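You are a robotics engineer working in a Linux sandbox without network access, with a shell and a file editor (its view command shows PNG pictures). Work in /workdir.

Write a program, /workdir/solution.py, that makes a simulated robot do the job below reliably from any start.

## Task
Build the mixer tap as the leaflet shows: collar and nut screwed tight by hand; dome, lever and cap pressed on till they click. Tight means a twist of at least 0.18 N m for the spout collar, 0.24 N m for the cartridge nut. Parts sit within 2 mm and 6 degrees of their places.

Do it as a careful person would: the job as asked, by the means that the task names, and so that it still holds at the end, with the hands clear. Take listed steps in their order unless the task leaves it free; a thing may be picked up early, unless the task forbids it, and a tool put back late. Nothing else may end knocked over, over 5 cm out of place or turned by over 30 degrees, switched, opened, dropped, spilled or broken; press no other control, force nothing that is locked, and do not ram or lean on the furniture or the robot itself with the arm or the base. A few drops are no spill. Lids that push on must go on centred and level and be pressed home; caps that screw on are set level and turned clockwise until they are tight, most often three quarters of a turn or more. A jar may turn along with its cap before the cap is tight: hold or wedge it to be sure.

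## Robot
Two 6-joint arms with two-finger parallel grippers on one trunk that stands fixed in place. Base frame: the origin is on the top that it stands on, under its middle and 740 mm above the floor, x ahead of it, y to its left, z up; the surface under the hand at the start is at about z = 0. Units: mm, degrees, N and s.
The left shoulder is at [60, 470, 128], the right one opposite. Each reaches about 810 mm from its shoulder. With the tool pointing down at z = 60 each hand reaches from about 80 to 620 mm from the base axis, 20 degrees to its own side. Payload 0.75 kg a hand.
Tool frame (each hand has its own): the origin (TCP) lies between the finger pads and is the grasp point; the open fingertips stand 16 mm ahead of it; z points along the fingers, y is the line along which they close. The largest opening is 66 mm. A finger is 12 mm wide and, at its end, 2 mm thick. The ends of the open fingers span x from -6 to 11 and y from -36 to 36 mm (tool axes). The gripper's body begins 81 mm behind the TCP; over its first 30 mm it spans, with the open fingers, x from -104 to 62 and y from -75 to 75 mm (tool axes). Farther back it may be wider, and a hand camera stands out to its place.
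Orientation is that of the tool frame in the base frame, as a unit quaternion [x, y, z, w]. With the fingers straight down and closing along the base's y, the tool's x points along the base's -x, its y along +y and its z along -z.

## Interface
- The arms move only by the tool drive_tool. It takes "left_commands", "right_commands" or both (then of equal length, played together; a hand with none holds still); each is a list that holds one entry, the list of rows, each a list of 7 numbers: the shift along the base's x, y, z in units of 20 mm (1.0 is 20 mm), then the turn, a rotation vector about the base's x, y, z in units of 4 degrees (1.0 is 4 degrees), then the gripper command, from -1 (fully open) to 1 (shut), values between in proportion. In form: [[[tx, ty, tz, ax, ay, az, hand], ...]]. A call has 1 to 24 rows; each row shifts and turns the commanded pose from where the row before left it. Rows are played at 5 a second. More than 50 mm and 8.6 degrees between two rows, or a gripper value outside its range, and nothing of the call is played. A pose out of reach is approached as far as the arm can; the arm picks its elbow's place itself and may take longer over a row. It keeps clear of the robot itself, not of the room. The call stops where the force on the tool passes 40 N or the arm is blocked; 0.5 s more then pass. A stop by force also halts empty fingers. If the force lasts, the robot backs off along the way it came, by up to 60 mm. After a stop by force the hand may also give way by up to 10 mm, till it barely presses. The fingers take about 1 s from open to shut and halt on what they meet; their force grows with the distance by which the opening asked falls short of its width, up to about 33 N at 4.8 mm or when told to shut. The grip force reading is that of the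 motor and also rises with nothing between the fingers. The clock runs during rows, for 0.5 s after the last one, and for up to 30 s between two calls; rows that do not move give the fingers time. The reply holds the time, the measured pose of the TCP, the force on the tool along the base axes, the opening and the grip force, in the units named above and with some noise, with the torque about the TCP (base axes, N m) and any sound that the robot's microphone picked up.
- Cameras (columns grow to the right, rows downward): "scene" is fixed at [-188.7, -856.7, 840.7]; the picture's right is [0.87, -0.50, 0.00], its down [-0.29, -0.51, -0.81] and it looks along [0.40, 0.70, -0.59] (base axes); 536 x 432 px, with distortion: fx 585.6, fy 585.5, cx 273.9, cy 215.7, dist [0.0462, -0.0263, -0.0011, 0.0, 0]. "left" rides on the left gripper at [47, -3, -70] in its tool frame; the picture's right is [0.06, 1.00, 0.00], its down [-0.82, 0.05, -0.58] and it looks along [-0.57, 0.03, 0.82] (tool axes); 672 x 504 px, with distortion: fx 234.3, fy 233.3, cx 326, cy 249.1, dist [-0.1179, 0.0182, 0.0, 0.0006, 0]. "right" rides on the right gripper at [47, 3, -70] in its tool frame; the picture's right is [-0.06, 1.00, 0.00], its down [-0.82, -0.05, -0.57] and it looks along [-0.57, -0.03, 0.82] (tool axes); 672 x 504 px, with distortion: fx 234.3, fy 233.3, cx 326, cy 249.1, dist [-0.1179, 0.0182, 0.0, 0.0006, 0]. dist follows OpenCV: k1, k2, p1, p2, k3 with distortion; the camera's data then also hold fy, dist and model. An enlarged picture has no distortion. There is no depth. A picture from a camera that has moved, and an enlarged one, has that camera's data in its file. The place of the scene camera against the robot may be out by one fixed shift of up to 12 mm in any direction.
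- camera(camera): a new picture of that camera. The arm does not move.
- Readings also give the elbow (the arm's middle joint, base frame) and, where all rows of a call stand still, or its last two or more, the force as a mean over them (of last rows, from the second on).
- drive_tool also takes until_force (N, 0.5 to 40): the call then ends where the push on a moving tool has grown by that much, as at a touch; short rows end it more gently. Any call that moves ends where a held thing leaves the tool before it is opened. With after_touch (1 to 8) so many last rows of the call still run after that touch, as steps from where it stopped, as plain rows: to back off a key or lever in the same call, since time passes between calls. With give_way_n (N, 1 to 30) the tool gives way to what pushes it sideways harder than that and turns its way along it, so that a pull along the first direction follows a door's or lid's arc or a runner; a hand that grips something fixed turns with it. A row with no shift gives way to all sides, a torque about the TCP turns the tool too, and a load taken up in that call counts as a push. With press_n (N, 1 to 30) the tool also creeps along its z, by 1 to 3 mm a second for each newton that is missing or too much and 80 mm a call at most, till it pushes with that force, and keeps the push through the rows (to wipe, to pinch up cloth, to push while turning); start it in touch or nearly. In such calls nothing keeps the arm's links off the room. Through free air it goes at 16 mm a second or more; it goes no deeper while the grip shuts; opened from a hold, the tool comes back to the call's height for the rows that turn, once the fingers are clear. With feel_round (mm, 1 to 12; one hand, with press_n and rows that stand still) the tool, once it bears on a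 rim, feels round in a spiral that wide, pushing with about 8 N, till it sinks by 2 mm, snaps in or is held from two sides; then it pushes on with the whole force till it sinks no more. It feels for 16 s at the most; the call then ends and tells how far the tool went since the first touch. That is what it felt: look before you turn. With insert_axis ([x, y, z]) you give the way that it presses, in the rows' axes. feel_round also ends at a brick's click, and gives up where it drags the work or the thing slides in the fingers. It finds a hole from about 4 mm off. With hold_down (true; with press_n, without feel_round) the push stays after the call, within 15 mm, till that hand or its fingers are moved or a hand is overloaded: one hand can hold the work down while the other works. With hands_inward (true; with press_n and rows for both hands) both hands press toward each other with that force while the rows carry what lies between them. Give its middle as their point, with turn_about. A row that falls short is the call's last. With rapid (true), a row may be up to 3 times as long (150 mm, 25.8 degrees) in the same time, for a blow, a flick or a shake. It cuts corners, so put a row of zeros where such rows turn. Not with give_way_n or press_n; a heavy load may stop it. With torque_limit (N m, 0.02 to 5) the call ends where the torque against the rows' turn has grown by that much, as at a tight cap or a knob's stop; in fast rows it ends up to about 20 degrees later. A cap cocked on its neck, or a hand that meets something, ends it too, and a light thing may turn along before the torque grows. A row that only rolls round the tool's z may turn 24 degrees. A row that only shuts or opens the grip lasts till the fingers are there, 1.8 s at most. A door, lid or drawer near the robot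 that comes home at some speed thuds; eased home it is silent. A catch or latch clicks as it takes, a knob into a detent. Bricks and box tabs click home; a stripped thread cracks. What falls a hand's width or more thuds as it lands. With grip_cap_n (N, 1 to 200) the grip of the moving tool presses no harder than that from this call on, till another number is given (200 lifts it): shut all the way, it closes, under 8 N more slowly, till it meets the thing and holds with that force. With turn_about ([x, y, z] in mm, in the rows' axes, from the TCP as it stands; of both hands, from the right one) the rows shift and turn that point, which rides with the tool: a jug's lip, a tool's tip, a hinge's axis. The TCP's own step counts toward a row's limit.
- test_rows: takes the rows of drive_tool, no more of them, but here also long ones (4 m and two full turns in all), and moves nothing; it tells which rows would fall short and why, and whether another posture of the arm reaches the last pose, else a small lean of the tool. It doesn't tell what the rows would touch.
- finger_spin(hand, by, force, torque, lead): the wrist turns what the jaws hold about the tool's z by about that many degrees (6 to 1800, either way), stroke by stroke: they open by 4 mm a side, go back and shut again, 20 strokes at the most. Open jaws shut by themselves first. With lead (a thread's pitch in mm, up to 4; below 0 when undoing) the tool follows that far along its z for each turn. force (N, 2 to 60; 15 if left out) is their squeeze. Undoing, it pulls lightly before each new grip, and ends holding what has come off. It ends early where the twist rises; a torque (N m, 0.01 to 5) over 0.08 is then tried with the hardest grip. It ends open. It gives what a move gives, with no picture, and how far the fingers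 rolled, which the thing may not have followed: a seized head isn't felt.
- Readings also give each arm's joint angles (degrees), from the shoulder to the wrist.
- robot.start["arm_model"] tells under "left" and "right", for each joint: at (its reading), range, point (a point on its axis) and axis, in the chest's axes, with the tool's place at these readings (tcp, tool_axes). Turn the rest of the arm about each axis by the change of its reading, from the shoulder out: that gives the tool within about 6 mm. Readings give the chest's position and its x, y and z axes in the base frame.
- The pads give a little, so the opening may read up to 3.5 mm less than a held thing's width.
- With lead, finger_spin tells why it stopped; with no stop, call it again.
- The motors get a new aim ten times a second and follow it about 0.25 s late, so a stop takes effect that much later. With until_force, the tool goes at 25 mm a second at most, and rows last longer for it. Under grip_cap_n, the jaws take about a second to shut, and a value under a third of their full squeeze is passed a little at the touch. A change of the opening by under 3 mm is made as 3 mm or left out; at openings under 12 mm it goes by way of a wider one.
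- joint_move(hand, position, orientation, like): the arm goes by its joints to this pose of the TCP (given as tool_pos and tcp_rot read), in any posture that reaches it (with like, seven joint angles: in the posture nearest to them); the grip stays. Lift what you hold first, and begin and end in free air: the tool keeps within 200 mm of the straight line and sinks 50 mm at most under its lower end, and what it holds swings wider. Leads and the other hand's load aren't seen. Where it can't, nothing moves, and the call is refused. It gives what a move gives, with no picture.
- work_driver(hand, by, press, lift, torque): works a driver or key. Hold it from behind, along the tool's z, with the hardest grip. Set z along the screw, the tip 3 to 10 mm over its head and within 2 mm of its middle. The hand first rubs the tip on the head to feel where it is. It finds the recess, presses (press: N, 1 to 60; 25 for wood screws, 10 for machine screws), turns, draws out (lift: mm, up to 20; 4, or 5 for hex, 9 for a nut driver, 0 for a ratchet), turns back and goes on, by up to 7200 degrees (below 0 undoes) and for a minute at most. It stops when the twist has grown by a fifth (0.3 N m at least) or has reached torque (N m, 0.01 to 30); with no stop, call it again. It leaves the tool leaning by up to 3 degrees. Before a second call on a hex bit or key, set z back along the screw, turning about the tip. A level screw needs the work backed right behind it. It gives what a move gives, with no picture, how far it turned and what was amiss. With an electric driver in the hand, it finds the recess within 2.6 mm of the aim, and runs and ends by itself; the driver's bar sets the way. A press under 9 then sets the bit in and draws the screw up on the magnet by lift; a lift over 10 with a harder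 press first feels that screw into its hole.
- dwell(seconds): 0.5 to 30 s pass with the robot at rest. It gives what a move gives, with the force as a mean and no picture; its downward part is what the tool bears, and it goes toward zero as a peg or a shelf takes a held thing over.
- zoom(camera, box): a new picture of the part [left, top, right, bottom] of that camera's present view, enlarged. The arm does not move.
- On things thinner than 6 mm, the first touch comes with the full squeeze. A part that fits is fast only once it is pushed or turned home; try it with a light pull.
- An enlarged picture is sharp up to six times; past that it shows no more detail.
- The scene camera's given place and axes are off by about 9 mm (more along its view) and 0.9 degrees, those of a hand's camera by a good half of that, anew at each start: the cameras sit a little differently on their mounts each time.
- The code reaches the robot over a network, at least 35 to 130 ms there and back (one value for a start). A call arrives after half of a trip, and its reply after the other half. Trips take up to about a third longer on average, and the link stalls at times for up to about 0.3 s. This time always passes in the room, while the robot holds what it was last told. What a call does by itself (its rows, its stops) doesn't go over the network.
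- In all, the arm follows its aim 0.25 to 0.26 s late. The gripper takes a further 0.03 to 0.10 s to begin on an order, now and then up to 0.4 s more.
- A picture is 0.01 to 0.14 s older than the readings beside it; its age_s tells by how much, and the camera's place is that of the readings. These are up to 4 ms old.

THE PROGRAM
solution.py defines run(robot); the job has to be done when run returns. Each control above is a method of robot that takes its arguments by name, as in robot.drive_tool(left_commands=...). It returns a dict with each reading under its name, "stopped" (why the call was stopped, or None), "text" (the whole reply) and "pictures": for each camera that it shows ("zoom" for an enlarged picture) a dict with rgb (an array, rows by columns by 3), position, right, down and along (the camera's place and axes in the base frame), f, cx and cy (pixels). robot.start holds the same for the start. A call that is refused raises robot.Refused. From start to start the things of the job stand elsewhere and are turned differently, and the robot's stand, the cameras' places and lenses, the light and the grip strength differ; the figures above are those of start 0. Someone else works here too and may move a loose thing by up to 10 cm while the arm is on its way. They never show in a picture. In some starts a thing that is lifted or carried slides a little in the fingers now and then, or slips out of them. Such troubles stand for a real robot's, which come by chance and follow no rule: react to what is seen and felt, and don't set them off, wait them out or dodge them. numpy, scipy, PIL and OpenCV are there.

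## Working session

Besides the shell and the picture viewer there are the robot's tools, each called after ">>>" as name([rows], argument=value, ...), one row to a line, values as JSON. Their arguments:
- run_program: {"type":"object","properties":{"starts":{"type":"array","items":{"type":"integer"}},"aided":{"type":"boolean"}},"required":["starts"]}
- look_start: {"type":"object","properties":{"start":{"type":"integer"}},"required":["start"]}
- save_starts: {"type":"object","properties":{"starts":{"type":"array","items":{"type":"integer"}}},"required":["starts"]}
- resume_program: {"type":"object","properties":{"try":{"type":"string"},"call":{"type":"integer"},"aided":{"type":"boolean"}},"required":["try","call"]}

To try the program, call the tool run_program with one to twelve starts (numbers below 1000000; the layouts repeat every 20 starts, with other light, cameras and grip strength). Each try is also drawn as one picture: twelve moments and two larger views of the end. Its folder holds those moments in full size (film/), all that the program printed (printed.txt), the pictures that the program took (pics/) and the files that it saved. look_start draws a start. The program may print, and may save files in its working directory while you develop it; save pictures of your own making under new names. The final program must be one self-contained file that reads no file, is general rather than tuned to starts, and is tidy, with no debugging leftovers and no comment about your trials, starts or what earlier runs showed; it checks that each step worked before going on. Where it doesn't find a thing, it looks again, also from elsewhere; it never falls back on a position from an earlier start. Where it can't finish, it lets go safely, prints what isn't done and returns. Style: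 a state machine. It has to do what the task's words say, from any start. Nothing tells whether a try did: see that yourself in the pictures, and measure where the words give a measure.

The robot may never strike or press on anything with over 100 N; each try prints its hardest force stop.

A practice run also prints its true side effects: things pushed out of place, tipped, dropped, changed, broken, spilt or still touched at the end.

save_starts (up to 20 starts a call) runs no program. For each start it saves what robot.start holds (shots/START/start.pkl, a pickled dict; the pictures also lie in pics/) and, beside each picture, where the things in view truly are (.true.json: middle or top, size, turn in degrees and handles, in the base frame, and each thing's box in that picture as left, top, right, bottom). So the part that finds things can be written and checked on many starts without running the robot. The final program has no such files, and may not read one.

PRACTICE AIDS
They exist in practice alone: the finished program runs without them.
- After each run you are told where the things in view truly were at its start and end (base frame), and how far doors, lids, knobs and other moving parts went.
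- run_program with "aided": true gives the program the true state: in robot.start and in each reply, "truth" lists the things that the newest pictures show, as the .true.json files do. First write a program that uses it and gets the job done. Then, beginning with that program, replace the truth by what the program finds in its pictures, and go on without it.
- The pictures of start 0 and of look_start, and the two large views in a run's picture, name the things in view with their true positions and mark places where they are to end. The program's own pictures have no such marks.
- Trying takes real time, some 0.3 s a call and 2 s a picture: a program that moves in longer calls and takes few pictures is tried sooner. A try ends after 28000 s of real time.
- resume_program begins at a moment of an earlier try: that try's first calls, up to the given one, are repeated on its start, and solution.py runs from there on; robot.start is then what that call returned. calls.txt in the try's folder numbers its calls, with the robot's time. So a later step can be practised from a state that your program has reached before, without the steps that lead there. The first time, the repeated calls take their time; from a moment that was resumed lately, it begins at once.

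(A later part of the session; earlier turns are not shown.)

>>> run_program(starts=[272,273,274,275,276,277,278,279,280,285,287,288], aided=true)

```text
start 272: the program ran to its end; ended at 1009 s after 565 calls; force stops 0; side effects: none; picture: runs/039_start272/film.png
truly, at the start (base frame, mm): slide ring middle [470.0, 255.0, 27.0], turned 180.0 degrees; tap spout middle [416.0, 155.0, 52.0], turned -90.0 degrees; slide ring middle [380.0, 255.0, 27.0], turned 180.0 degrees; tap cartridge middle [362.0, -212.0, 54.0], turned -148.0 degrees; spout collar middle [203.0, 148.0, 17.0], turned 13.0 degrees; cartridge nut middle [496.0, -92.0, 23.0], turned -19.0 degrees; dome cover middle [543.0, -208.0, 18.0], turned 159.0 degrees; tap lever middle [447.0, -275.0, 32.0], turned -90.0 degrees; lever cap middle [330.0, -265.0, 26.0], turned -90.0 degrees; tap body middle [370.0, -15.0, 87.0], turned -90.0 degrees; tap parts board middle [370.0, -15.0, 31.0], turned -90.0 degrees; mixer tap leaflet middle [690.0, -15.0, 133.0], turned -90.0 degrees
truly, at the end (base frame, mm): slide ring middle [368.0, -17.0, 93.0], turned 95.0 degrees; tap spout middle [294.0, -18.0, 136.0], turned -89.0 degrees; slide ring middle [367.0, -17.0, 146.0], turned 68.0 degrees; tap cartridge middle [368.0, -17.0, 157.0], turned -91.0 degrees; spout collar middle [368.0, -16.0, 156.0], turned 120.0 degrees; cartridge nut middle [368.0, -16.0, 164.0], turned 19.0 degrees; dome cover middle [368.0, -16.0, 173.0], turned -159.0 degrees; tap lever middle [326.0, -16.0, 204.0], turned -91.0 degrees; lever cap middle [368.0, -17.0, 212.0], turned -127.0 degrees; tap body middle [368.0, -16.0, 87.0], turned -90.0 degrees; tap parts board middle [370.0, -15.0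, 31.0], turned -90.0 degrees; orange t-shirt middle [672.0, -434.0, 44.0], its own corners (two of the hem, then the upper outer ends) [[680.0, -527.0, 3.0], [654.0, -423.0, 2.0], [801.0, -514.0, 12.0], [613.0, -502.0, 1.0]], the middle of its top edge [704.0, -323.0, 5.0], 12% lying open
The tap is built.

start 273: the program ran to its end; ended at 1127 s after 646 calls; force stops 0; side effects: none; picture: runs/039_start273/film.png
truly, at the start (base frame, mm): slide ring middle [470.0, 255.0, 27.0], turned 180.0 degrees; tap spout middle [416.0, 155.0, 52.0], turned -90.0 degrees; slide ring middle [380.0, 255.0, 27.0], turned 180.0 degrees; tap cartridge middle [340.0, -175.0, 56.0], turned -90.0 degrees; spout collar middle [202.0, 233.0, 16.0], turned 42.0 degrees; cartridge nut middle [420.0, -175.0, 23.0], turned -90.0 degrees; dome cover middle [499.0, -140.0, 22.0], turned -11.0 degrees; tap lever middle [447.0, -275.0, 32.0], turned -90.0 degrees; lever cap middle [330.0, -265.0, 26.0], turned -90.0 degrees; tap body middle [370.0, -15.0, 87.0], turned -90.0 degrees; tap parts board middle [370.0, -15.0, 31.0], turned -90.0 degrees; mixer tap leaflet middle [706.0, 83.0, 133.0], turned -79.0 degrees
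truly, at the end (base frame, mm): slide ring middle [372.0, -12.0, 93.0], turned -180.0 degrees; tap spout middle [297.0, -14.0, 136.0], turned -89.0 degrees; slide ring middle [371.0, -13.0, 146.0], turned -179.0 degrees; tap cartridge middle [371.0, -13.0, 157.0], turned -91.0 degrees; spout collar middle [371.0, -13.0, 156.0], turned 148.0 degrees; cartridge nut middle [371.0, -13.0, 164.0], turned -120.0 degrees; dome cover middle [371.0, -13.0, 173.0], turned -4.0 degrees; tap lever middle [329.0, -12.0, 204.0], turned -91.0 degrees; lever cap middle [371.0, -13.0, 212.0], turned -129.0 degrees; tap body middle [371.0, -13.0, 87.0], turned -90.0 degrees; tap parts board middle [370.0, -15.0, 31.0], turned -90.0 degrees; orange t-shirt middle [672.0, -434.0, 44.0], its own corners (two of the hem, then the upper outer ends) [[680.0, -527.0, 3.0], [654.0, -423.0, 2.0], [801.0, -514.0, 12.0], [613.0, -502.0, 1.0]], the middle of its top edge [704.0, -323.0, 5.0], 12% lying open
collar, insert: it has caught at the rim
The tap is built.

start 274: the program ran to its end; ended at 1112 s after 588 calls; force stops 0; side effects: none; picture: runs/039_start274/film.png
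truly, at the start (base frame, mm): slide ring middle [470.0, 255.0, 27.0], turned 180.0 degrees; tap spout middle [416.0, 155.0, 52.0], turned -90.0 degrees; slide ring middle [380.0, 255.0, 27.0], turned 180.0 degrees; tap cartridge middle [499.0, 88.0, 54.0], turned -98.0 degrees; spout collar middle [174.0, 159.0, 7.0], turned -50.0 degrees; cartridge nut middle [385.0, -174.0, 23.0], turned -97.0 degrees; dome cover middle [460.0, -156.0, 22.0], turned -123.0 degrees; tap lever middle [447.0, -275.0, 31.0], turned -90.0 degrees; lever cap middle [330.0, -265.0, 26.0], turned -90.0 degrees; tap body middle [370.0, -15.0, 87.0], turned -90.0 degrees; tap parts board middle [370.0, -15.0, 31.0], turned -90.0 degrees; mixer tap leaflet middle [680.0, 62.0, 133.0], turned -87.0 degrees
truly, at the end (base frame, mm): slide ring middle [367.0, -19.0, 93.0], turned 107.0 degrees; tap spout middle [293.0, -19.0, 136.0], turned -90.0 degrees; slide ring middle [366.0, -19.0, 146.0], turned 90.0 degrees; tap cartridge middle [366.0, -20.0, 157.0], turned -90.0 degrees; spout collar middle [367.0, -20.0, 156.0], turned -95.0 degrees; dome cover middle [367.0, -20.0, 173.0], turned -102.0 degrees; tap lever middle [325.0, -20.0, 204.0], turned -90.0 degrees; lever cap middle [366.0, -20.0, 212.0], turned -27.0 degrees; tap body middle [367.0, -20.0, 87.0], turned -91.0 degrees; tap parts board middle [369.0, -15.0, 31.0], turned -90.0 degrees; orange t-shirt middle [672.0, -434.0, 44.0], its own corners (two of the hem, then the upper outer ends) [[680.0, -527.0, 3.0], [654.0, -423.0, 2.0], [801.0, -514.0, 12.0], [613.0, -502.0, 1.0]], the middle of its top edge [704.0, -323.0, 5.0], 12% lying open
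The tap is built.

start 275: the program ran to its end; ended at 1403 s after 719 calls; force stops 0; side effects: none; picture: runs/039_start275/film.png
truly, at the start (base frame, mm): slide ring middle [470.0, 255.0, 27.0], turned 180.0 degrees; tap spout middle [416.0, 155.0, 52.0], turned -90.0 degrees; slide ring middle [380.0, 255.0, 27.0], turned 180.0 degrees; tap cartridge middle [509.0, -184.0, 54.0], turned -164.0 degrees; spout collar middle [225.0, 136.0, 19.0], turned -166.0 degrees; cartridge nut middle [406.0, -202.0, 23.0], turned -19.0 degrees; dome cover middle [509.0, -40.0, 22.0], turned -121.0 degrees; tap lever middle [447.0, -275.0, 32.0], turned -90.0 degrees; lever cap middle [330.0, -265.0, 26.0], turned -90.0 degrees; tap body middle [370.0, -15.0, 87.0], turned -90.0 degrees; tap parts board middle [370.0, -15.0, 31.0], turned -90.0 degrees; mixer tap leaflet middle [671.0, 13.0, 133.0], turned -90.0 degrees
truly, at the end (base frame, mm): slide ring middle [359.0, -30.0, 93.0], turned -55.0 degrees; tap spout middle [285.0, -25.0, 136.0], turned -94.0 degrees; slide ring middle [358.0, -30.0, 146.0], turned -162.0 degrees; tap cartridge middle [359.0, -31.0, 157.0], turned -97.0 degrees; spout collar middle [359.0, -31.0, 156.0], turned 169.0 degrees; dome cover middle [359.0, -31.0, 173.0], turned -113.0 degrees; tap lever middle [317.0, -26.0, 204.0], turned -97.0 degrees; lever cap middle [359.0, -31.0, 212.0], turned -27.0 degrees; tap body middle [359.0, -31.0, 87.0], turned -94.0 degrees; tap parts board middle [369.0, -15.0, 31.0], turned -90.0 degrees; orange t-shirt middle [672.0, -433.0, 44.0], its own corners (two of the hem, then the upper outer ends) [[680.0, -527.0, 3.0], [654.0, -423.0, 2.0], [801.0, -514.0,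 12.0], [613.0, -502.0, 1.0]], the middle of its top edge [704.0, -323.0, 5.0], 12% lying open
lower slide ring, bring: the left arm stopped: stopped in row 10 (left hand): the held thing left the tool; the commanded pose is now the measured one
lever, grasp: the right arm stopped: stopped in row 13 (right hand): the held thing left the tool; the commanded pose is now the measured one
lever, locate: it is not here
The tap is built.

start 276: the program ran to its end; ended at 1135 s after 630 calls; force stops 0; side effects: none; picture: runs/039_start276/film.png
truly, at the start (base frame, mm): slide ring middle [470.0, 255.0, 27.0], turned 180.0 degrees; tap spout middle [416.0, 155.0, 52.0], turned -90.0 degrees; slide ring middle [380.0, 255.0, 27.0], turned 180.0 degrees; tap cartridge middle [523.0, -182.0, 53.0], turned -78.0 degrees; spout collar middle [270.0, 193.0, 19.0], turned 12.0 degrees; cartridge nut middle [514.0, -107.0, 23.0], turned 21.0 degrees; dome cover middle [449.0, -200.0, 22.0], turned 159.0 degrees; tap lever middle [447.0, -275.0, 32.0], turned -90.0 degrees; lever cap middle [330.0, -265.0, 26.0], turned -90.0 degrees; tap body middle [370.0, -15.0, 87.0], turned -90.0 degrees; tap parts board middle [370.0, -15.0, 31.0], turned -90.0 degrees; mixer tap leaflet middle [672.0, 17.0, 133.0], turned -88.0 degrees
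truly, at the end (base frame, mm): slide ring middle [363.0, -26.0, 146.0], turned 88.0 degrees; tap spout middle [289.0, -24.0, 136.0], turned -92.0 degrees; slide ring middle [364.0, -26.0, 93.0], turned -154.0 degrees; tap cartridge middle [363.0, -27.0, 157.0], turned -92.0 degrees; spout collar middle [363.0, -27.0, 156.0], turned -49.0 degrees; cartridge nut middle [363.0, -27.0, 164.0], turned 31.0 degrees; dome cover middle [363.0, -27.0, 173.0], turned 178.0 degrees; tap lever middle [321.0, -25.0, 204.0], turned -92.0 degrees; lever cap middle [363.0, -27.0, 212.0], turned -127.0 degrees; tap body middle [363.0, -27.0, 87.0], turned -92.0 degrees; tap parts board middle [369.0, -16.0, 31.0], turned -90.0 degrees; orange t-shirt middle [672.0, -434.0, 44.0], its own corners (two of the hem, then the upper outer ends) [[680.0, -527.0, 3.0], [654.0, -423.0, 2.0], [801.0, -514.0, 12.0], [613.0, -502.0, 1.0]], the middle of its top edge [704.0, -323.0, 5.0], 12% lying open
lower slide ring, insert: it has caught at the rim
The tap is built.

start 277: the program ran to its end; ended at 1411 s after 738 calls; force stops 0; side effects: none; picture: runs/039_start277/film.png
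truly, at the start (base frame, mm): slide ring middle [470.0, 205.0, 27.0], turned 180.0 degrees; tap spout middle [416.0, 105.0, 52.0], turned -90.0 degrees; slide ring middle [380.0, 205.0, 27.0], turned 180.0 degrees; tap cartridge middle [619.0, -202.0, 18.0], turned 85.0 degrees; spout collar middle [186.0, 125.0, 13.0], turned -111.0 degrees; cartridge nut middle [413.0, -270.0, 23.0], turned 174.0 degrees; dome cover middle [508.0, -120.0, 22.0], turned -14.0 degrees; tap lever middle [447.0, -325.0, 32.0], turned -90.0 degrees; lever cap middle [330.0, -315.0, 26.0], turned -90.0 degrees; tap body middle [370.0, -65.0, 87.0], turned -90.0 degrees; tap parts board middle [370.0, -65.0, 31.0], turned -90.0 degrees; mixer tap leaflet middle [683.0, 50.0, 133.0], turned -85.0 degrees
truly, at the end (base frame, mm): slide ring middle [365.0, -69.0, 93.0], turned -163.0 degrees; tap spout middle [291.0, -67.0, 136.0], turned -91.0 degrees; slide ring middle [364.0, -69.0, 146.0], turned -159.0 degrees; tap cartridge middle [365.0, -69.0, 157.0], turned -92.0 degrees; spout collar middle [365.0, -68.0, 156.0], turned 7.0 degrees; cartridge nut middle [365.0, -68.0, 164.0], turned 162.0 degrees; dome cover middle [365.0, -68.0, 173.0], turned -1.0 degrees; tap lever middle [323.0, -68.0, 204.0], turned -91.0 degrees; lever cap middle [365.0, -69.0, 212.0], turned -90.0 degrees; tap body middle [365.0, -68.0, 87.0], turned -91.0 degrees; tap parts board middle [369.0, -65.0, 31.0], turned -90.0 degrees; orange t-shirt middle [672.0, -484.0, 44.0], its own corners (two of the hem, then the upper outer ends) [[680.0, -577.0, 3.0], [654.0, -473.0, 2.0], [801.0, -564.0, 12.0], [613.0, -552.0, 1.0]], the middle of its top edge [704.0, -373.0, 5.0], 12% lying open
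collar, grasp: it no longer lies as it did
collar, examine: it is not where it was seen
collar, grasp: no hand can take it as it lies
collar, examine: it is not where it was seen
nut, screw: it is not between the fingers
The tap is built.

start 278: the program ran to its end; ended at 1082 s after 604 calls; force stops 0; side effects: none; picture: runs/039_start278/film.png
truly, at the start (base frame, mm): slide ring middle [470.0, 255.0, 27.0], turned 180.0 degrees; tap spout middle [416.0, 155.0, 52.0], turned -90.0 degrees; slide ring middle [380.0, 255.0, 27.0], turned 180.0 degrees; tap cartridge middle [345.0, -213.0, 54.0], turned 178.0 degrees; spout collar middle [259.0, 189.0, 19.0], turned 28.0 degrees; cartridge nut middle [396.0, -147.0, 23.0], turned -14.0 degrees; dome cover middle [524.0, -125.0, 22.0], turned -147.0 degrees; tap lever middle [447.0, -275.0, 32.0], turned -90.0 degrees; lever cap middle [330.0, -265.0, 26.0], turned -90.0 degrees; tap body middle [370.0, -15.0, 87.0], turned -90.0 degrees; tap parts board middle [370.0, -15.0, 31.0], turned -90.0 degrees; mixer tap leaflet middle [691.0, -2.0, 133.0], turned -91.0 degrees
truly, at the end (base frame, mm): slide ring middle [372.0, -12.0, 93.0], turned 104.0 degrees; tap spout middle [297.0, -11.0, 136.0], turned -91.0 degrees; slide ring middle [371.0, -12.0, 146.0], turned 179.0 degrees; tap cartridge middle [371.0, -12.0, 157.0], turned -91.0 degrees; spout collar middle [372.0, -12.0, 156.0], turned 82.0 degrees; cartridge nut middle [372.0, -12.0, 164.0], turned 28.0 degrees; dome cover middle [372.0, -12.0, 173.0], turned -136.0 degrees; tap lever middle [329.0, -12.0, 204.0], turned -91.0 degrees; lever cap middle [371.0, -12.0, 212.0], turned -132.0 degrees; tap body middle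 [372.0, -12.0, 87.0], turned -91.0 degrees; tap parts board middle [370.0, -15.0, 31.0], turned -90.0 degrees; orange t-shirt middle [672.0, -434.0, 44.0], its own corners (two of the hem, then the upper outer ends) [[680.0, -527.0, 3.0], [654.0, -423.0, 2.0], [801.0, -514.0, 12.0], [613.0, -502.0, 1.0]], the middle of its top edge [704.0, -323.0, 5.0], 12% lying open
The tap is built.

start 279: the program ran to its end; ended at 995 s after 556 calls; force stops 0; side effects: none; picture: runs/039_start279/film.png
truly, at the start (base frame, mm): slide ring middle [470.0, 205.0, 27.0], turned 180.0 degrees; tap spout middle [416.0, 105.0, 52.0], turned -90.0 degrees; slide ring middle [380.0, 205.0, 27.0], turned 180.0 degrees; tap cartridge middle [424.0, -238.0, 54.0], turned -167.0 degrees; spout collar middle [268.0, 197.0, 19.0], turned 13.0 degrees; cartridge nut middle [507.0, -104.0, 23.0], turned -46.0 degrees; dome cover middle [498.0, -251.0, 22.0], turned -124.0 degrees; tap lever middle [447.0, -325.0, 32.0], turned -90.0 degrees; lever cap middle [330.0, -315.0, 26.0], turned -90.0 degrees; tap body middle [370.0, -65.0, 87.0], turned -90.0 degrees; tap parts board middle [370.0, -65.0, 31.0], turned -90.0 degrees; mixer tap leaflet middle [688.0, -68.0, 133.0], turned -91.0 degrees
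truly, at the end (base frame, mm): slide ring middle [368.0, -64.0, 93.0], turned 101.0 degrees; tap spout middle [293.0, -65.0, 136.0], turned -90.0 degrees; slide ring middle [367.0, -65.0, 146.0], turned 67.0 degrees; tap cartridge middle [367.0, -65.0, 157.0], turned -92.0 degrees; spout collar middle [367.0, -64.0, 156.0], turned -2.0 degrees; cartridge nut middle [367.0, -64.0, 164.0], turned -34.0 degrees; dome cover middle [367.0, -64.0, 173.0], turned -93.0 degrees; tap lever middle [325.0, -63.0, 204.0], turned -92.0 degrees; lever cap middle [367.0, -65.0, 212.0], turned -85.0 degrees; tap body middle [367.0, -64.0, 87.0], turned -91.0 degrees; tap parts board middle [370.0, -65.0, 31.0], turned -90.0 degrees; orange t-shirt middle [672.0, -484.0, 44.0], its own corners (two of the hem, then the upper outer ends) [[680.0, -577.0, 3.0], [654.0, -473.0, 2.0], [801.0, -564.0, 12.0], [613.0, -552.0, 1.0]], the middle of its top edge [704.0, -373.0, 5.0], 12% lying open
The tap is built.

start 280: the program ran to its end; ended at 1181 s after 633 calls; force stops 0; side effects: none; picture: runs/039_start280/film.png
truly, at the start (base frame, mm): slide ring middle [470.0, 255.0, 27.0], turned 180.0 degrees; tap spout middle [416.0, 155.0, 52.0], turned -90.0 degrees; slide ring middle [380.0, 255.0, 27.0], turned 180.0 degrees; tap cartridge middle [479.0, -133.0, 54.0], turned 5.0 degrees; spout collar middle [261.0, 224.0, 19.0], turned 115.0 degrees; cartridge nut middle [420.0, -175.0, 23.0], turned -90.0 degrees; dome cover middle [488.0, -208.0, 22.0], turned -101.0 degrees; tap lever middle [447.0, -275.0, 32.0], turned -90.0 degrees; lever cap middle [330.0, -265.0, 26.0], turned -90.0 degrees; tap body middle [370.0, -15.0, 87.0], turned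 -90.0 degrees; tap parts board middle [370.0, -15.0, 31.0], turned -90.0 degrees; mixer tap leaflet middle [672.0, -90.0, 133.0], turned -93.0 degrees
truly, at the end (base frame, mm): slide ring middle [369.0, -15.0, 93.0], turned 107.0 degrees; tap spout middle [294.0, -11.0, 136.0], turned -93.0 degrees; slide ring middle [368.0, -15.0, 146.0], turned 48.0 degrees; tap cartridge middle [368.0, -15.0, 157.0], turned -92.0 degrees; spout collar middle [368.0, -15.0, 156.0], turned 26.0 degrees; cartridge nut middle [368.0, -15.0, 164.0], turned -111.0 degrees; dome cover middle [368.0, -15.0, 173.0], turned -52.0 degrees; tap lever middle [326.0, -14.0, 204.0], turned -92.0 degrees; lever cap middle [368.0, -15.0, 212.0], turned -24.0 degrees; tap body middle [368.0, -15.0, 87.0], turned -91.0 degrees; tap parts board middle [370.0, -15.0, 31.0], turned -90.0 degrees; orange t-shirt middle [672.0, -434.0, 44.0], its own corners (two of the hem, then the upper outer ends) [[680.0, -527.0, 3.0], [654.0, -423.0, 2.0], [801.0, -514.0, 12.0], [613.0, -502.0, 1.0]], the middle of its top edge [704.0, -323.0, 5.0], 12% lying open
upper slide ring, examine: this one is the collar
collar, grasp: it no longer lies as it did
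collar, examine: it is not where it was seen
The tap is built.

start 285: the program ran to its end; ended at 858 s after 381 calls; force stops 0; side effects: none; picture: runs/039_start285/film.png
truly, at the start (base frame, mm): slide ring middle [470.0, 205.0, 27.0], turned 180.0 degrees; tap spout middle [416.0, 105.0, 52.0], turned -90.0 degrees; slide ring middle [380.0, 205.0, 27.0], turned 180.0 degrees; tap cartridge middle [596.0, -263.0, 17.0], turned 91.0 degrees; spout collar middle [170.0, 71.0, 7.0], turned -57.0 degrees; cartridge nut middle [510.0, -129.0, 23.0], turned -177.0 degrees; dome cover middle [399.0, -193.0, 22.0], turned -83.0 degrees; tap lever middle [447.0, -325.0, 32.0], turned -90.0 degrees; lever cap middle [330.0, -315.0, 26.0], turned -90.0 degrees; tap body middle [370.0, -65.0, 87.0], turned -90.0 degrees; tap parts board middle [370.0, -65.0, 31.0], turned -90.0 degrees; mixer tap leaflet middle [694.0, 30.0, 133.0], turned -96.0 degrees
truly, at the end (base frame, mm): slide ring middle [370.0, -65.0, 93.0], turned 109.0 degrees; tap spout middle [296.0, -71.0, 136.0], turned -85.0 degrees; slide ring middle [380.0, 205.0, 27.0], turned -180.0 degrees; tap cartridge middle [596.0, -263.0, 17.0], turned 91.0 degrees; spout collar middle [170.0, 71.0, 7.0], turned -57.0 degrees; cartridge nut middle [510.0, -129.0, 23.0], turned -176.0 degrees; dome cover middle [399.0, -193.0, 22.0], turned -83.0 degrees; tap lever middle [447.0, -325.0, 32.0], turned -90.0 degrees; lever cap middle [330.0, -315.0, 26.0], turned -90.0 degrees; tap body middle [370.0, -65.0, 87.0], turned -90.0 degrees; tap parts board middle [370.0, -65.0, 31.0], turned -90.0 degrees
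spout, bring: the left arm stopped: stopped in row 8 (left hand): the held thing left the tool; the commanded pose is now the measured one
spout, locate: it is not here
spout, locate: it is not here
spout, locate: it is not here
upper slide ring, examine: this one is the collar
upper slide ring, examine: this one is the collar
upper slide ring, examine: this one is the collar
upper slide ring, examine: this one is the collar
upper slide ring, examine: this one is the collar
upper slide ring, examine: this one is the collar
upper slide ring, examine: this one is the collar
upper slide ring, examine: this one is the collar
upper slide ring, examine: this one is the collar
upper slide ring, examine: this one is the collar
upper slide ring, examine: this one is the collar
upper slide ring, examine: this one is the collar
upper slide ring, examine: this one is the collar
upper slide ring, examine: this one is the collar
upper slide ring, examine: this one is the collar
upper slide ring, examine: this one is the collar
upper slide ring, examine: this one is the collar
upper slide ring, examine: this one is the collar
upper slide ring, examine: this one is the collar
upper slide ring, examine: this one is the collar
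upper slide ring, examine: this one is the collar
upper slide ring, examine: this one is the collar
upper slide ring, examine: this one is the collar
upper slide ring, examine: this one is the collar
upper slide ring, examine: this one is the collar
upper slide ring, examine: this one is the collar
upper slide ring, examine: this one is the collar
upper slide ring, examine: this one is the collar
upper slide ring, examine: this one is the collar
upper slide ring, examine: this one is the collar
Not done: upper slide ring, collar, cartridge, nut, dome, lever, cap, the spout's direction

start 287: the program ran to its end; ended at 896 s after 537 calls; force stops 0; side effects: none; picture: runs/039_start287/film.png
truly, at the start (base frame, mm): slide ring middle [470.0, 255.0, 27.0], turned 180.0 degrees; tap spout middle [416.0, 155.0, 52.0], turned -90.0 degrees; slide ring middle [380.0, 255.0, 27.0], turned 180.0 degrees; tap cartridge middle [585.0, -49.0, 35.0], turned 137.0 degrees; spout collar middle [212.0, 221.0, 19.0], turned 177.0 degrees; cartridge nut middle [391.0, -165.0, 23.0], turned 39.0 degrees; dome cover middle [535.0, -162.0, 21.0], turned -111.0 degrees; tap lever middle [447.0, -275.0, 32.0], turned -90.0 degrees; lever cap middle [330.0, -265.0, 26.0], turned -90.0 degrees; tap body middle [370.0, -15.0, 87.0], turned -90.0 degrees; tap parts board middle [370.0, -15.0, 31.0], turned -90.0 degrees; mixer tap leaflet middle [693.0, -27.0, 133.0], turned -89.0 degrees
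truly, at the end (base frame, mm): slide ring middle [383.0, 7.0, 93.0], turned 105.0 degrees; tap spout middle [309.0, 11.0, 136.0], turned -93.0 degrees; slide ring middle [382.0, 7.0, 146.0], turned 87.0 degrees; tap cartridge middle [383.0, 8.0, 157.0], turned -91.0 degrees; spout collar middle [383.0, 8.0, 156.0], turned 125.0 degrees; cartridge nut middle [383.0, 8.0, 168.0], turned -124.0 degrees; dome cover middle [537.0, -162.0, 20.0], turned -112.0 degrees; tap lever middle [447.0, -275.0, 31.0], turned -90.0 degrees; lever cap middle [330.0, -264.0, 26.0], turned -90.0 degrees; tap body middle [383.0, 8.0, 87.0], turned -90.0 degrees; tap parts board middle [370.0, -14.0, 31.0], turned -90.0 degrees; mixer tap leaflet middle [693.0, -27.0, 133.0], turned -89.0 degrees
 along its way
nut, recover: the right arm can't reach along its way
nut, recover: the right arm can't reach along its way
nut, recover: the right arm can't reach along its way
nut, recover: the right arm can't reach along its way
nut, recover: the right arm can't reach along its way
nut, recover: the right arm can't reach along its way
nut, recover: the right arm can't reach along its way
nut, recover: the right arm can't reach along its way
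nut, recover: the right arm can't reach along its way
nut, recover: the right arm can't reach along its way
nut, recover: the right arm can't reach along its way
nut, recover: the right arm can't reach along its way
nut, recover: the right arm can't reach along its way
nut, recover: the right arm can't reach along its way
nut, recover: the right arm can't reach along its way
nut, recover: the right arm can't reach along its way
nut, recover: the right arm can't reach along its way
nut, recover: the right arm can't reach along its way
nut, recover: the right arm can't reach along its way
nut, recover: the right arm can't reach along its way
nut, recover: the right arm can't reach along its way
nut, recover: the right arm can't reach along its way
nut, recover: the right arm can't reach along its way
nut, recover: the right arm can't reach along its way
nut, recover: the right arm can't reach along its way
nut, recover: the right arm can't reach along its way
nut, recover: the right arm can't reach along its way
nut, recover: the right arm can't reach along its way
nut, recover: the right arm can't reach along its way
nut, recover: the right arm can't reach along its way
nut, recover: the right arm can't reach along its way
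nut, recover: the right arm can't reach along its way
nut, recover: the right arm can't reach along its way
nut, recover: the right arm can't reach along its way
nut, recover: the right arm can't reach along its way
nut, recover: the right arm can't reach along its way
nut, recover: the right arm can't reach along its way
nut, recover: the right arm can't reach along its way
nut, recover: the right arm can't reach along its way
nut, recover: the right arm can't reach along its way
nut, recover: the right arm can't reach along its way
nut, recover: the right arm can't reach along its way
nut, give_up: the right arm can't reach along its way
nut, give_up: the right arm can't reach along its way
nut, give_up: the right arm can't reach along its way
Not done: nut, dome, lever, cap, the spout's direction

start 288: the program ran to its end; ended at 1944 s after 979 calls; force stops 0; side effects: none; picture: runs/039_start288/film.png
truly, at the start (base frame, mm): slide ring middle [470.0, 255.0, 27.0], turned 180.0 degrees; tap spout middle [416.0, 155.0, 52.0], turned -90.0 degrees; slide ring middle [380.0, 255.0, 27.0], turned 180.0 degrees; tap cartridge middle [551.0, 23.0, 17.0], turned 5.0 degrees; spout collar middle [187.0, 201.0, 13.0], turned 60.0 degrees; cartridge nut middle [383.0, -160.0, 23.0], turned 69.0 degrees; dome cover middle [524.0, -124.0, 22.0], turned -78.0 degrees; tap lever middle [447.0, -275.0, 32.0], turned -90.0 degrees; lever cap middle [330.0, -265.0, 26.0], turned -90.0 degrees; tap body middle [370.0, -15.0, 87.0], turned -90.0 degrees; tap parts board middle [370.0, -15.0, 31.0], turned -90.0 degrees; mixer tap leaflet middle [690.0, -15.0, 133.0], turned -90.0 degrees
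truly, at the end (base frame, mm): slide ring middle [372.0, -13.0, 93.0], turned 107.0 degrees; tap spout middle [298.0, -15.0, 136.0], turned -89.0 degrees; slide ring middle [371.0, -13.0, 146.0], turned 92.0 degrees; tap cartridge middle [371.0, -14.0, 157.0], turned -89.0 degrees; spout collar middle [372.0, -14.0, 156.0], turned -45.0 degrees; dome cover middle [372.0, -14.0, 173.0], turned -47.0 degrees; tap lever middle [329.0, -16.0, 204.0], turned -87.0 degrees; lever cap middle [371.0, -14.0, 212.0], turned -23.0 degrees; tap body middle [372.0, -14.0, 87.0], turned -90.0 degrees; tap parts board middle [370.0, -15.0, 31.0], turned -90.0 degrees; orange t-shirt middle [669.0, -435.0, 40.0], its own corners (two of the hem, then the upper outer ends) [[680.0, -528.0, 2.0], [653.0, -423.0, 2.0], [804.0, -510.0, 13.0], [613.0, -503.0, 1.0]], the middle of its top edge [704.0, -323.0, 4.0], 12% lying open
collar, bring: the left arm stopped: stopped in row 10 (left hand): the held thing left the tool; the commanded pose is now the measured one
nut, examine: it is not where it was seen
nut, examine: it is not where it was seen
lever, bring: the right arm stopped: stopped in row 22 (right hand): the held thing left the tool; the commanded pose is now the measured one
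lever, locate: it is not here
lever, insert: it has caught at the rim
lever, insert: it has caught at the rim
The tap is built.
```

```bash
cd /workdir && grep -n 'SETBACK' runs/039_start287/log.txt | head -8 | cut -c1-200; grep -n 'STATE screw\|STATE key\|home' runs/039_start287/log.txt | sed 's/bias.*home/home/' | cut -c1-120 | awk 'NR%2==1' | head -50
```

```text
428:SETBACK nut screw the right arm can't reach along its way
430:SETBACK nut recover the right arm can't reach along its way
432:SETBACK nut recover the right arm can't reach along its way
434:SETBACK nut recover the right arm can't reach along its way
436:SETBACK nut recover the right arm can't reach along its way
438:SETBACK nut recover the right arm can't reach along its way
440:SETBACK nut recover the right arm can't reach along its way
442:SETBACK nut recover the right arm can't reach along its way
174:STATE screw collar left call 205 t 367.4 real 560
178:   regrip 58 [-0.74  1.09 -0.58] home [ 0.02 -0.55]
186:   regrip 58 [ 1.01 -1.4   0.25] home [ 0.03 -1.21]
191:   regrip 58 [-0.01 -0.95  0.57] home [-0.24 -1.04]
199:   regrip 58 [ 1.02 -0.46 -0.19] home [-0.76 -1.62]
207:   regrip 58 [0.92 1.04 1.18] home [-2.17 -4.95]
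215:   regrip 34 [ 1.17 -0.33  0.11] home [-2.8  -7.45]
300:   regrip 46 [-0.69 -4.67 -0.42] home [-3.64 -9.29]
302:   regrip 46 [0.09 0.21 7.18] home [-3.64 -9.29]
307:   regrip 38 [-0.02  0.11 -0.65] home [ -5.22 -11.49]
322:   regrip 54 [ 0.61  0.69 -0.22] home [ -6.99 -15.01]
348:   regrip 54 [-1.41 -0.61  4.01] home [ -6.78 -15.92]
411:STATE screw nut right call 456 t 791.1 real 1277
414:   regrip 58 [-1.35 -3.26  7.57] home [ -7.79 -16.71]
419:   regrip 58 [ 1.53 -2.44 -1.71] home [ -9.55 -18.55]
421:   regrip 58 [-0.18 -0.65  6.94] home [ -9.55 -18.55]
426:   regrip 58 [ 0.47 -0.38  0.69] home [-12.67 -22.95]
```

```bash
cd /workdir && grep -n 'runners\|as collar\|examined\|STATE scan\|SETBACK' runs/039_start285/log.txt | head -60 | cut -c1-200
```

```text
2:STATE scan lower slide ring left call 32 t 72.4 real 76
3:    runners cartridge [(0.32, [229.0, -199.0, 19.0], 87), (0.21, [200.0, -202.0, 44.0], 13), (0.2, [176.0, -203.0, 53.0], 0)]
4:    runners nut [(0.5, [139.0, -64.0, 23.0], 0), (0.17, [215.0, -401.0, 14.0], 13), (0.14, [230.0, -377.0, 11.0], 0)]
5:    runners cap [(0.82, [-41.0, -250.0, 27.0], 0), (0.42, [-35.0, -163.0, 17.0], 0), (0.34, [91.0, -260.0, 27.0], 0)]
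6:    runners spout [(0.67, [47.0, 169.0, 54.0], 0), (0.11, [79.0, 344.0, 54.0], 0), (0.09, [-32.0, 200.0, 71.0], 13)]
7:    runners lower slide ring [(0.98, [100.0, 271.0, 27.0], 0), (0.8, [10.0, 271.0, 27.0], 0), (0.7, [-200.0, 137.0, 9.0], 0)]
8:    runners upper slide ring [(0.8, [10.0, 271.0, 27.0], 0), (0.7, [-200.0, 137.0, 9.0], 0), (0.5, [29.0, -128.0, 27.0], 0)]
9:    runners dome [(0.74, [29.0, -128.0, 22.0], 0), (0.5, [176.0, -199.0, 24.0], 0), (0.41, [128.0, -262.0, 22.0], 0)]
10:    runners collar [(0.81, [-200.0, 134.0, 7.0], 0), (0.39, [-31.0, -160.0, 19.0], 0), (0.29, [254.0, 286.0, 12.0], 13)]
11:    runners lever [(0.63, [78.0, -260.0, 33.0], 0), (0.33, [219.0, -200.0, 33.0], 0), (0.06, [242.0, 336.0, 27.0], 13)]
12:    runners nest [(0.57, [-29.0, -158.0, 16.0], 0), (0.4, [-200.0, 130.0, 4.0], 0), (0.2, [179.0, -199.0, 20.0], 0)]
15:   examined 0.6 284 [ 0.16 -0.51  0.95  0.17  0.23 -0.  ]
16:   as collar 0.5
58:   examined 0.51 611 [-0.18 -1.36  2.27 -0.27 -2.26 -2.17]
72:SETBACK spout bring the left arm stopped: stopped in row 8 (left hand): the held thing left the tool; the commanded pose is now the measured one
74:STATE scan spout left call 108 t 229.0 real 342
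75:    runners cartridge [(0.31, [228.0, -199.0, 16.0], 100), (0.2, [206.0, -199.0, 41.0], 0), (0.19, [182.0, -201.0, 19.0], 87)]
76:    runners nut [(0.55, [139.0, -64.0, 23.0], 0), (0.16, [220.0, -419.0, 11.0], 0), (0.14, [220.0, -388.0, 11.0], 0)]
77:    runners cap [(0.85, [-41.0, -250.0, 27.0], 0), (0.43, [-35.0, -163.0, 18.0], 13), (0.38, [-61.0, 137.0, 27.0], 0)]
78:    runners upper slide ring [(0.9, [-202.0, 136.0, 7.0], 0), (0.89, [10.0, 271.0, 27.0], 0), (0.47, [98.0, 269.0, 27.0], 0)]
79:    runners dome [(0.59, [29.0, -128.0, 22.0], 0), (0.55, [7.0, 275.0, 32.0], 25), (0.52, [13.0, 266.0, 27.0], 13)]
80:    runners collar [(0.96, [-199.0, 137.0, 7.0], 0), (0.87, [11.0, 271.0, 19.0], 0), (0.42, [101.0, 269.0, 19.0], 0)]
81:    runners lever [(0.62, [78.0, -260.0, 33.0], 0), (0.47, [-17.0, 143.0, 33.0], 0), (0.36, [220.0, -198.0, 23.0], 13)]
82:    runners spout [(0.21, [76.0, 148.0, 114.0], 50), (0.16, [27.0, 146.0, 54.0], 0), (0.12, [62.0, 146.0, 3.0], 50)]
86:    runners spout [(0.32, [28.0, 136.0, 45.0], 87), (0.16, [16.0, 139.0, 40.0], 50), (0.16, [41.0, 127.0, 14.0], 125)]
92:SETBACK spout locate it is not here
96:    runners spout [(0.39, [27.0, 137.0, 43.0], 87), (0.23, [20.0, 140.0, 44.0], 50), (0.22, [25.0, 133.0, 23.0], 63)]
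112:SETBACK spout locate it is not here
116:    runners spout [(0.37, [40.0, 125.0, 10.0], 100), (0.18, [47.0, 134.0, 4.0], 50), (0.13, [64.0, 148.0, 99.0], 75)]
120:SETBACK spout locate it is not here
124:    runners spout [(0.61, [32.0, 133.0, 36.0], 87), (0.24, [57.0, 155.0, 83.0], 87), (0.21, [88.0, 164.0, 103.0], 87)]
156:    runners spout [(0.53, [-30.0, 244.0, 27.0], 87), (0.24, [23.0, 215.0, 111.0], 87), (0.15, [47.0, 155.0, -11.0], 63)]
210:   examined 0.54 283 [ 1.56  1.92  6.5  -0.19 -0.12  0.  ]
211:   as collar 0.6
212:SETBACK upper slide ring examine this one is the collar
215:   examined 0.53 284 [-2.   -0.27  1.9   0.02 -0.35  0.57]
216:   as collar 0.61
217:SETBACK upper slide ring examine this one is the collar
220:   examined 0.53 283 [ 0.33  0.72  0.94 -0.38 -0.22 -0.44]
221:   as collar 0.6
222:SETBACK upper slide ring examine this one is the collar
225:   examined 0.54 284 [ 0.18  1.26  0.92 -0.07 -0.2  -0.  ]
226:   as collar 0.59
227:SETBACK upper slide ring examine this one is the collar
230:   examined 0.53 284 [-1.07 -0.3   0.62 -0.03 -0.38  0.07]
231:   as collar 0.61
232:SETBACK upper slide ring examine this one is the collar
235:   examined 0.53 283 [ 0.34  0.27  0.27 -0.27 -0.1  -0.  ]
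236:   as collar 0.59
237:SETBACK upper slide ring examine this one is the collar
240:   examined 0.53 283 [ 0.13  1.18  0.2  -0.21  0.19 -0.  ]
241:   as collar 0.6
242:SETBACK upper slide ring examine this one is the collar
245:   examined 0.53 284 [-0.99  0.13  0.74  0.03 -0.15  0.  ]
246:   as collar 0.61
247:SETBACK upper slide ring examine this one is the collar
250:   examined 0.54 283 [ 0.57  0.33  1.04 -0.19 -0.39 -0.43]
251:   as collar 0.59
252:SETBACK upper slide ring examine this one is the collar
255:   examined 0.56 284 [ 0.19  0.97  0.59 -0.13 -0.17 -0.  ]
```

```bash
cd /workdir && sed -n '176,222p;296,352p;411,428p' runs/039_start287/log.txt | grep -v 'sink\|miss\|refit\|key ' | cut -c1-150
```

```text
   tap moved [-0.24 -0.51] 0.0 tilt [0.22 0.03] dz 0.41
   regrip 58 [ 0.06  1.81 -0.65] bias [-0.12  0.91 -0.46] home [ 0.02 -0.55]
   regrip 58 [-0.74  1.09 -0.58] bias [-0.12  0.91 -0.46] home [ 0.02 -0.55]
   closed [ -0.33  -0.46 163.39] [-4.3 -4.2  0. ] 50.2
   turned -116.2 wound 116 [ -0.18  -0.2  162.8 ] F [-5.4 -8.9  2.2] M [ 0.34 -0.15  0.06]
   tap moved [ 0.01 -0.11] 0.01 tilt [0.22 0.12] dz 0.29
   regrip 58 [-0.77 -0.24 -0.49] bias [-0.66  0.66 -0.8 ] home [ 0.02 -0.67]
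   closed [ -0.31   0.42 162.8 ] [-2.7 -2.6  2.8] 50.4
   turned -115.8 wound 232 [  1.11  -0.12 162.26] F [ 0.5 -0.6  0.3] M [0.04 0.08 0.07]
   tap moved [ 0.01 -0.54] -0.01 tilt [0.33 0.21] dz 0.18
   regrip 58 [ 1.01 -1.4   0.25] bias [ 0.05 -0.7  -0.63] home [ 0.03 -1.21]
   regrip 58 [-0.45  0.14  0.01] bias [ 0.05 -0.7  -0.63] home [ 0.03 -1.21]
   closed [ -0.01  -0.42 161.47] [-4.6 -4.8  0.3] 50.8
   turned -115.8 wound 348 [  1.02  -0.76 160.96] F [-2.6 -5.2  0.3] M [ 0.06 -0.04  0.07]
   tap moved [-0.28  0.17] -0.01 tilt [0.3  0.14] dz 0.35
   regrip 58 [-0.01 -0.95  0.57] bias [-0.14 -1.24 -0.23] home [-0.24 -1.04]
   closed [ -0.6    1.05 160.54] [-1.6 -2.5  2.6] 50.8
   turned -115.9 wound 464 [  1.85  -0.22 160.09] F [-1.6 -5.1  0.1] M [0.05 0.1  0.09]
   tap moved [-0.11 -0.53] 0.02 tilt [0.24 0.1 ] dz 0.28
   regrip 58 [-0.71 -0.14 -0.47] bias [-0.71 -1.71 -0.56] home [-0.35 -1.56]
   closed [ -0.25  -0.14 161.04] [-5.2 -4.7 -0.4] 50.8
   turned -115.9 wound 580 [  0.91  -0.55 160.33] F [-3.5 -6.6  0.2] M [0.14 0.07 0.11]
   tap moved [-0.4  -0.05] -0.0 tilt [0.26 0.11] dz 0.42
   regrip 58 [ 1.02 -0.46 -0.19] bias [-0.28 -2.07 -0.69] home [-0.76 -1.62]
   closed [ -0.71   0.59 160.21] [-0.3 -2.1  3.9] 50.6
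   turned -116.1 wound 696 [  1.66   0.57 159.66] F [-3.6 -7.9 -0.8] M [0.17 0.06 0.07]
   tap moved [-0.62 -1.03] 0.14 tilt [0.24 0.09] dz 0.17
   regrip 58 [-0.28 -0.8   0.09] bias [-0.91 -3.   -0.63] home [-1.37 -2.65]
   closed [ -0.59   0.28 159.47] [-3.5 -3.8  0.5] 50.2
   turned -115.8 wound 811 [  1.66   1.67 159.05] F [-3.1 -5.4  0.4] M [0.06 0.03 0.07]
   tap moved [-0.81 -2.29] 0.33 tilt [0.21 0.02] dz 0.37
   regrip 58 [0.92 1.04 1.18] bias [-0.84 -3.    0.2 ] home [-2.17 -4.95]
   closed [ -0.31  -1.15 158.17] [-2.  -2.4  0.3] 50.4
   turned -116.0 wound 927 [  0.35   0.22 157.73] F [-2.5 -4.7 -0.7] M [0.05 0.15 0.05]
   tap moved [-0.58 -0.97] 0.27 tilt [0.23 0.05] dz 0.19
   regrip 58 [ 0.62 -0.14 -1.16] bias [-0.82 -3.   -0.62] home [-2.73 -5.93]
   closed [ -0.69   0.21 159.84] [-0.6 -1.9  2.9] 50.6
   turned -115.9 wound 1043 [  1.28   0.67 159.34] F [-0.6 -3.6  0.2] M [ 0.15 -0.07  0.09]
   tap moved [-0.13 -1.49] 0.55 tilt [0.27 0.1 ] dz 0.36
   regrip 34 [ 1.17 -0.33  0.11] bias [-0.11 -3.   -0.54] home [-2.8  -7.45]
   closed [ -0.12   0.75 158.85] [-3.3 -3.7  0.6] 50.8
   turned 0.0 wound 1043 [ -0.19   1.04 158.53] F [ -7.7 -11.6  11.5] M [-0.06 -0.02 -0.04]
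   turned -5.1 wound 1048 [  0.26   1.39 158.36] F [-3.2 -6.5 14.6] M [-0.2   0.09  0.13]
   turned -6.5 wound 1055 [  0.54   1.5  158.26] F [ 0.8 -1.9 14.4] M [-0.15  0.23  0.12]
   turned -5.4 wound 1060 [  0.71   1.76 157.93] F [ 0.2 -1.  14.9] M [-0.23  0.    0.15]
   turned -5.8 wound 1066 [  1.15   2.06 157.73] F [ 1.2  1.1 13.4] M [-0.16  0.07  0.24]
   turned -2.5 wound 1069 [  1.58   2.17 157.57] F [ 1.3 -0.4 13.2] M [-0.11  0.16  0.26]
STATE fasten cartridge right call 341 t 618.0 real 973
   tap moved [ 0.1  -0.33] 0.01 tilt [0.17 0.02] dz 0.24
   tap moved [ 0.08 -0.58] -0.06 tilt [0.34 0.19] dz 0.33
   regrip 46 [-0.69 -4.67 -0.42] bias [-0.42 -3.   -0.3 ] home [-3.64 -9.29]
   regrip 46 [-1.17 -1.51  6.89] bias [-0.42 -3.   -0.3 ] home [-3.64 -9.29]
   regrip 46 [0.09 0.21 7.18] bias [-0.42 -3.   -0.3 ] home [-3.64 -9.29]
   closed [ -1.15  -0.63 183.29] [-2.  -3.8 -0.4] 22.4
   turned -92.1 wound 92 [  1.87   2.44 182.16] F [-3.5 -7.4 -2.8] M [0.04 0.04 0.05]
   tap moved [-1.45 -2.25] -0.82 tilt [0.32 0.3 ] dz 0.6
   regrip 38 [ 1.72 -0.63 -0.35] bias [-0.2  -3.   -0.54] home [ -5.22 -11.49]
   regrip 38 [-0.02  0.11 -0.65] bias [-0.2  -3.   -0.54] home [ -5.22 -11.49]
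   closed [  0.63   0.34 177.21] [-3.2 -3.9  0.4] 22.6
   turned -75.8 wound 168 [  2.92   2.38 177.55] F [-1.8 -4.9 -1.9] M [ 0.1  -0.08  0.07]
   turned -0.3 wound 168 [  2.85   2.54 177.4 ] F [ 3.3  3.6 13.1] M [-0.14  0.09  0.01]
   turned 0.0 wound 168 [  2.73   2.56 177.34] F [ 2.4  4.  10.6] M [-0.04 -0.01  0.01]
   turned 2.7 wound 165 [  2.8    2.75 177.49] F [4.4 5.6 8.2] M [-0.12  0.   -0.07]
   turned -5.3 wound 171 [  1.88   2.31 177.6 ] F [-2.2 -4.9  4.3] M [0.01 0.02 0.09]
   turned 8.5 wound 162 [  2.18   2.82 177.5 ] F [4.1 4.8 7.1] M [-0.14  0.05 -0.06]
   turned -11.6 wound 174 [  2.25   2.26 177.51] F [-2.  -5.6  4.9] M [-0.04  0.05  0.06]
   turned 14.6 wound 159 [  2.71   3.27 177.46] F [2.7 3.9 6.8] M [-0.17  0.04 -0.05]
   turned -17.7 wound 177 [  2.56   2.28 177.23] F [-1.6 -5.6  5.4] M [ 0.06 -0.01  0.05]
   turned 20.5 wound 157 [  2.88   3.11 177.27] F [2.5 2.9 7.4] M [-0.16 -0.03 -0.04]
   turned -23.4 wound 180 [  2.21   2.   177.49] F [-0.9 -3.4  4.5] M [0.01 0.   0.09]
   tap moved [-1.93 -3.46] 0.76 tilt [0.3  0.13] dz 0.18
   regrip 54 [ 1.21  1.44 -0.74] bias [-0.72 -3.   -1.06] home [ -6.99 -15.01]
   regrip 54 [ 0.61  0.69 -0.22] bias [-0.72 -3.   -1.06] home [ -6.99 -15.01]
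   closed [ -0.86  -0.2  176.62] [-3.5 -4.5  0.4] 22.6
   turned -0.4 wound 180 [  0.08   1.01 176.56] F [-3.5 -5.5  9.9] M [-0.24  0.18 -0.03]
   turned -4.9 wound 185 [ -0.58   1.56 176.73] F [ 0.8 -0.6  8.9] M [-0.29  0.26  0.11]
   turned -4.5 wound 190 [ -0.6    1.47 176.62] F [ 0.9 -1.9  7.9] M [-0.24  0.24  0.14]
   turned -4.8 wound 195 [ -0.32   1.49 176.62] F [ 0.5 -0.7  7.7] M [-0.15  0.19  0.08]
   turned -5.4 wound 200 [ -0.23   1.58 176.67] F [ 1.5 -1.6  8. ] M [-0.11  0.18  0.05]
   turned -5.0 wound 205 [  0.13   1.88 176.61] F [1.5 0.6 8.4] M [-0.24  0.22  0.04]
   turned -5.0 wound 210 [  0.28   1.85 176.45] F [ 0.1 -2.7  7.9] M [-0.29  0.28  0.11]
   turned -5.3 wound 215 [  0.51   1.94 176.53] F [ 0.5 -1.9  6.2] M [-0.1   0.27  0.09]
   turned -4.7 wound 220 [  0.64   1.83 176.5 ] F [-0.4 -2.3  6.6] M [0.01 0.26 0.09]
   turned -5.1 wound 225 [  0.38   1.88 176.55] F [ 1.7 -1.2  7.8] M [-0.08  0.33  0.14]
   turned -4.6 wound 230 [  0.55   1.98 176.65] F [ 0.6 -0.4  2.8] M [-0.06  0.04  0.03]
   turned -4.9 wound 235 [  0.78   1.85 176.61] F [ 0.1 -1.1  4.7] M [-0.07  0.05  0.02]
   turned -5.1 wound 240 [  1.09   1.64 176.59] F [-3.6 -6.3  4.9] M [0.08 0.   0.05]
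   turned -5.1 wound 245 [  1.29   1.7  176.55] F [-4.3 -9.4  6.5] M [0.   0.07 0.08]
   turned -5.0 wound 250 [  1.52   1.7  176.41] F [-4.5 -8.7  6.9] M [-0.02 -0.03  0.02]
   turned -5.3 wound 255 [  1.28   1.47 176.41] F [-2.8 -6.8  5. ] M [0.08 0.07 0.1 ]
   turned -4.9 wound 260 [  1.15   1.   176.42] F [-0.7 -5.2  5.7] M [ 0.15 -0.03  0.05]
   turned -4.9 wound 265 [  1.23   0.71 176.43] F [-2.7 -5.4  3.5] M [ 0.08 -0.06  0.08]
   turned -5.1 wound 270 [  1.42   0.83 176.46] F [-1.1 -5.2  3.7] M [ 0.11 -0.1   0.04]
   turned -5.4 wound 276 [  1.07   0.41 176.45] F [-1.2 -5.6  2.8] M [0.14 0.01 0.07]
   turned -4.7 wound 280 [  1.34   0.41 176.4 ] F [-1.6 -5.6  4.2] M [0.14 0.02 0.11]
   turned -5.1 wound 285 [  1.56   0.37 176.43] F [-2.4 -8.6  4.9] M [0.05 0.06 0.09]
   tap moved [ 0.19 -0.9 ] 0.07 tilt [0.37 0.25] dz 0.44
   regrip 54 [ 0.97 -3.55  0.79] bias [ 0.09 -3.   -0.51] home [ -6.78 -15.92]
   regrip 54 [-1.41 -0.61  4.01] bias [ 0.09 -3.   -0.51] home [ -6.78 -15.92]
   regrip 54 [-0.65  0.42  4.01] bias [ 0.09 -3.   -0.51] home [ -6.78 -15.92]
   closed [ -0.12  -1.15 181.07] [-1.7 -2.8  0.4] 22.4
   turned -0.2 wound 286 [  0.4   -0.35 180.34] F [ -7.8 -11.4   6. ] M [-0.07  0.07 -0.03]
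   turned -4.8 wound 290 [  1.04   1.02 180.38] F [ 0.7 -2.7  7.9] M [-0.26  0.3   0.09]
STATE screw nut right call 456 t 791.1 real 1277
   tap moved [ 0.3  -0.82] 0.2 tilt [0.35 0.09] dz 0.47
   regrip 58 [-2.28 -6.1  -0.38] bias [-1.41 -3.   -0.27] home [ -7.79 -16.71]
   regrip 58 [-1.35 -3.26  7.57] bias [-1.41 -3.   -0.27] home [ -7.79 -16.71]
   regrip 58 [-0.73  0.38  4.08] bias [-1.41 -3.   -0.27] home [ -7.79 -16.71]
   closed [ -0.46  -1.76 179.2 ] [ 0.1 -0.3 -2.2] 40.0
   turned -116.0 wound 116 [  3.03   3.52 181.74] F [ -7.2 -14.5   4.1] M [-0.1   0.04  0.13]
   tap moved [-1.53 -1.94] -0.77 tilt [0.37 0.13] dz 0.17
   regrip 58 [ 1.53 -2.44 -1.71] bias [-1.36 -3.   -1.46] home [ -9.55 -18.55]
   regrip 58 [-0.73 -1.44 -1.55] bias [-1.36 -3.   -1.46] home [ -9.55 -18.55]
   regrip 58 [-0.18 -0.65  6.94] bias [-1.36 -3.   -1.46] home [ -9.55 -18.55]
   closed [  0.15  -0.59 173.78] [ 3.7  4.  -0.2] 39.8
   turned -115.9 wound 232 [  3.16   3.98 172.88] F [-1.4 -5.5 -0.4] M [0.04 0.1  0.11]
   tap moved [-2.98 -4.49] -0.46 tilt [0.32 0.14] dz 0.51
   regrip 58 [ 1.22 -1.02 -0.12] bias [-2.56 -3.   -1.55] home [-12.67 -22.95]
   regrip 58 [ 0.47 -0.38  0.69] bias [-2.56 -3.   -1.55] home [-12.67 -22.95]
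   closed [ -0.24   0.78 174.39] [-0.6 -1.6  0.8] 39.8
SETBACK nut screw the right arm can't reach along its way
```

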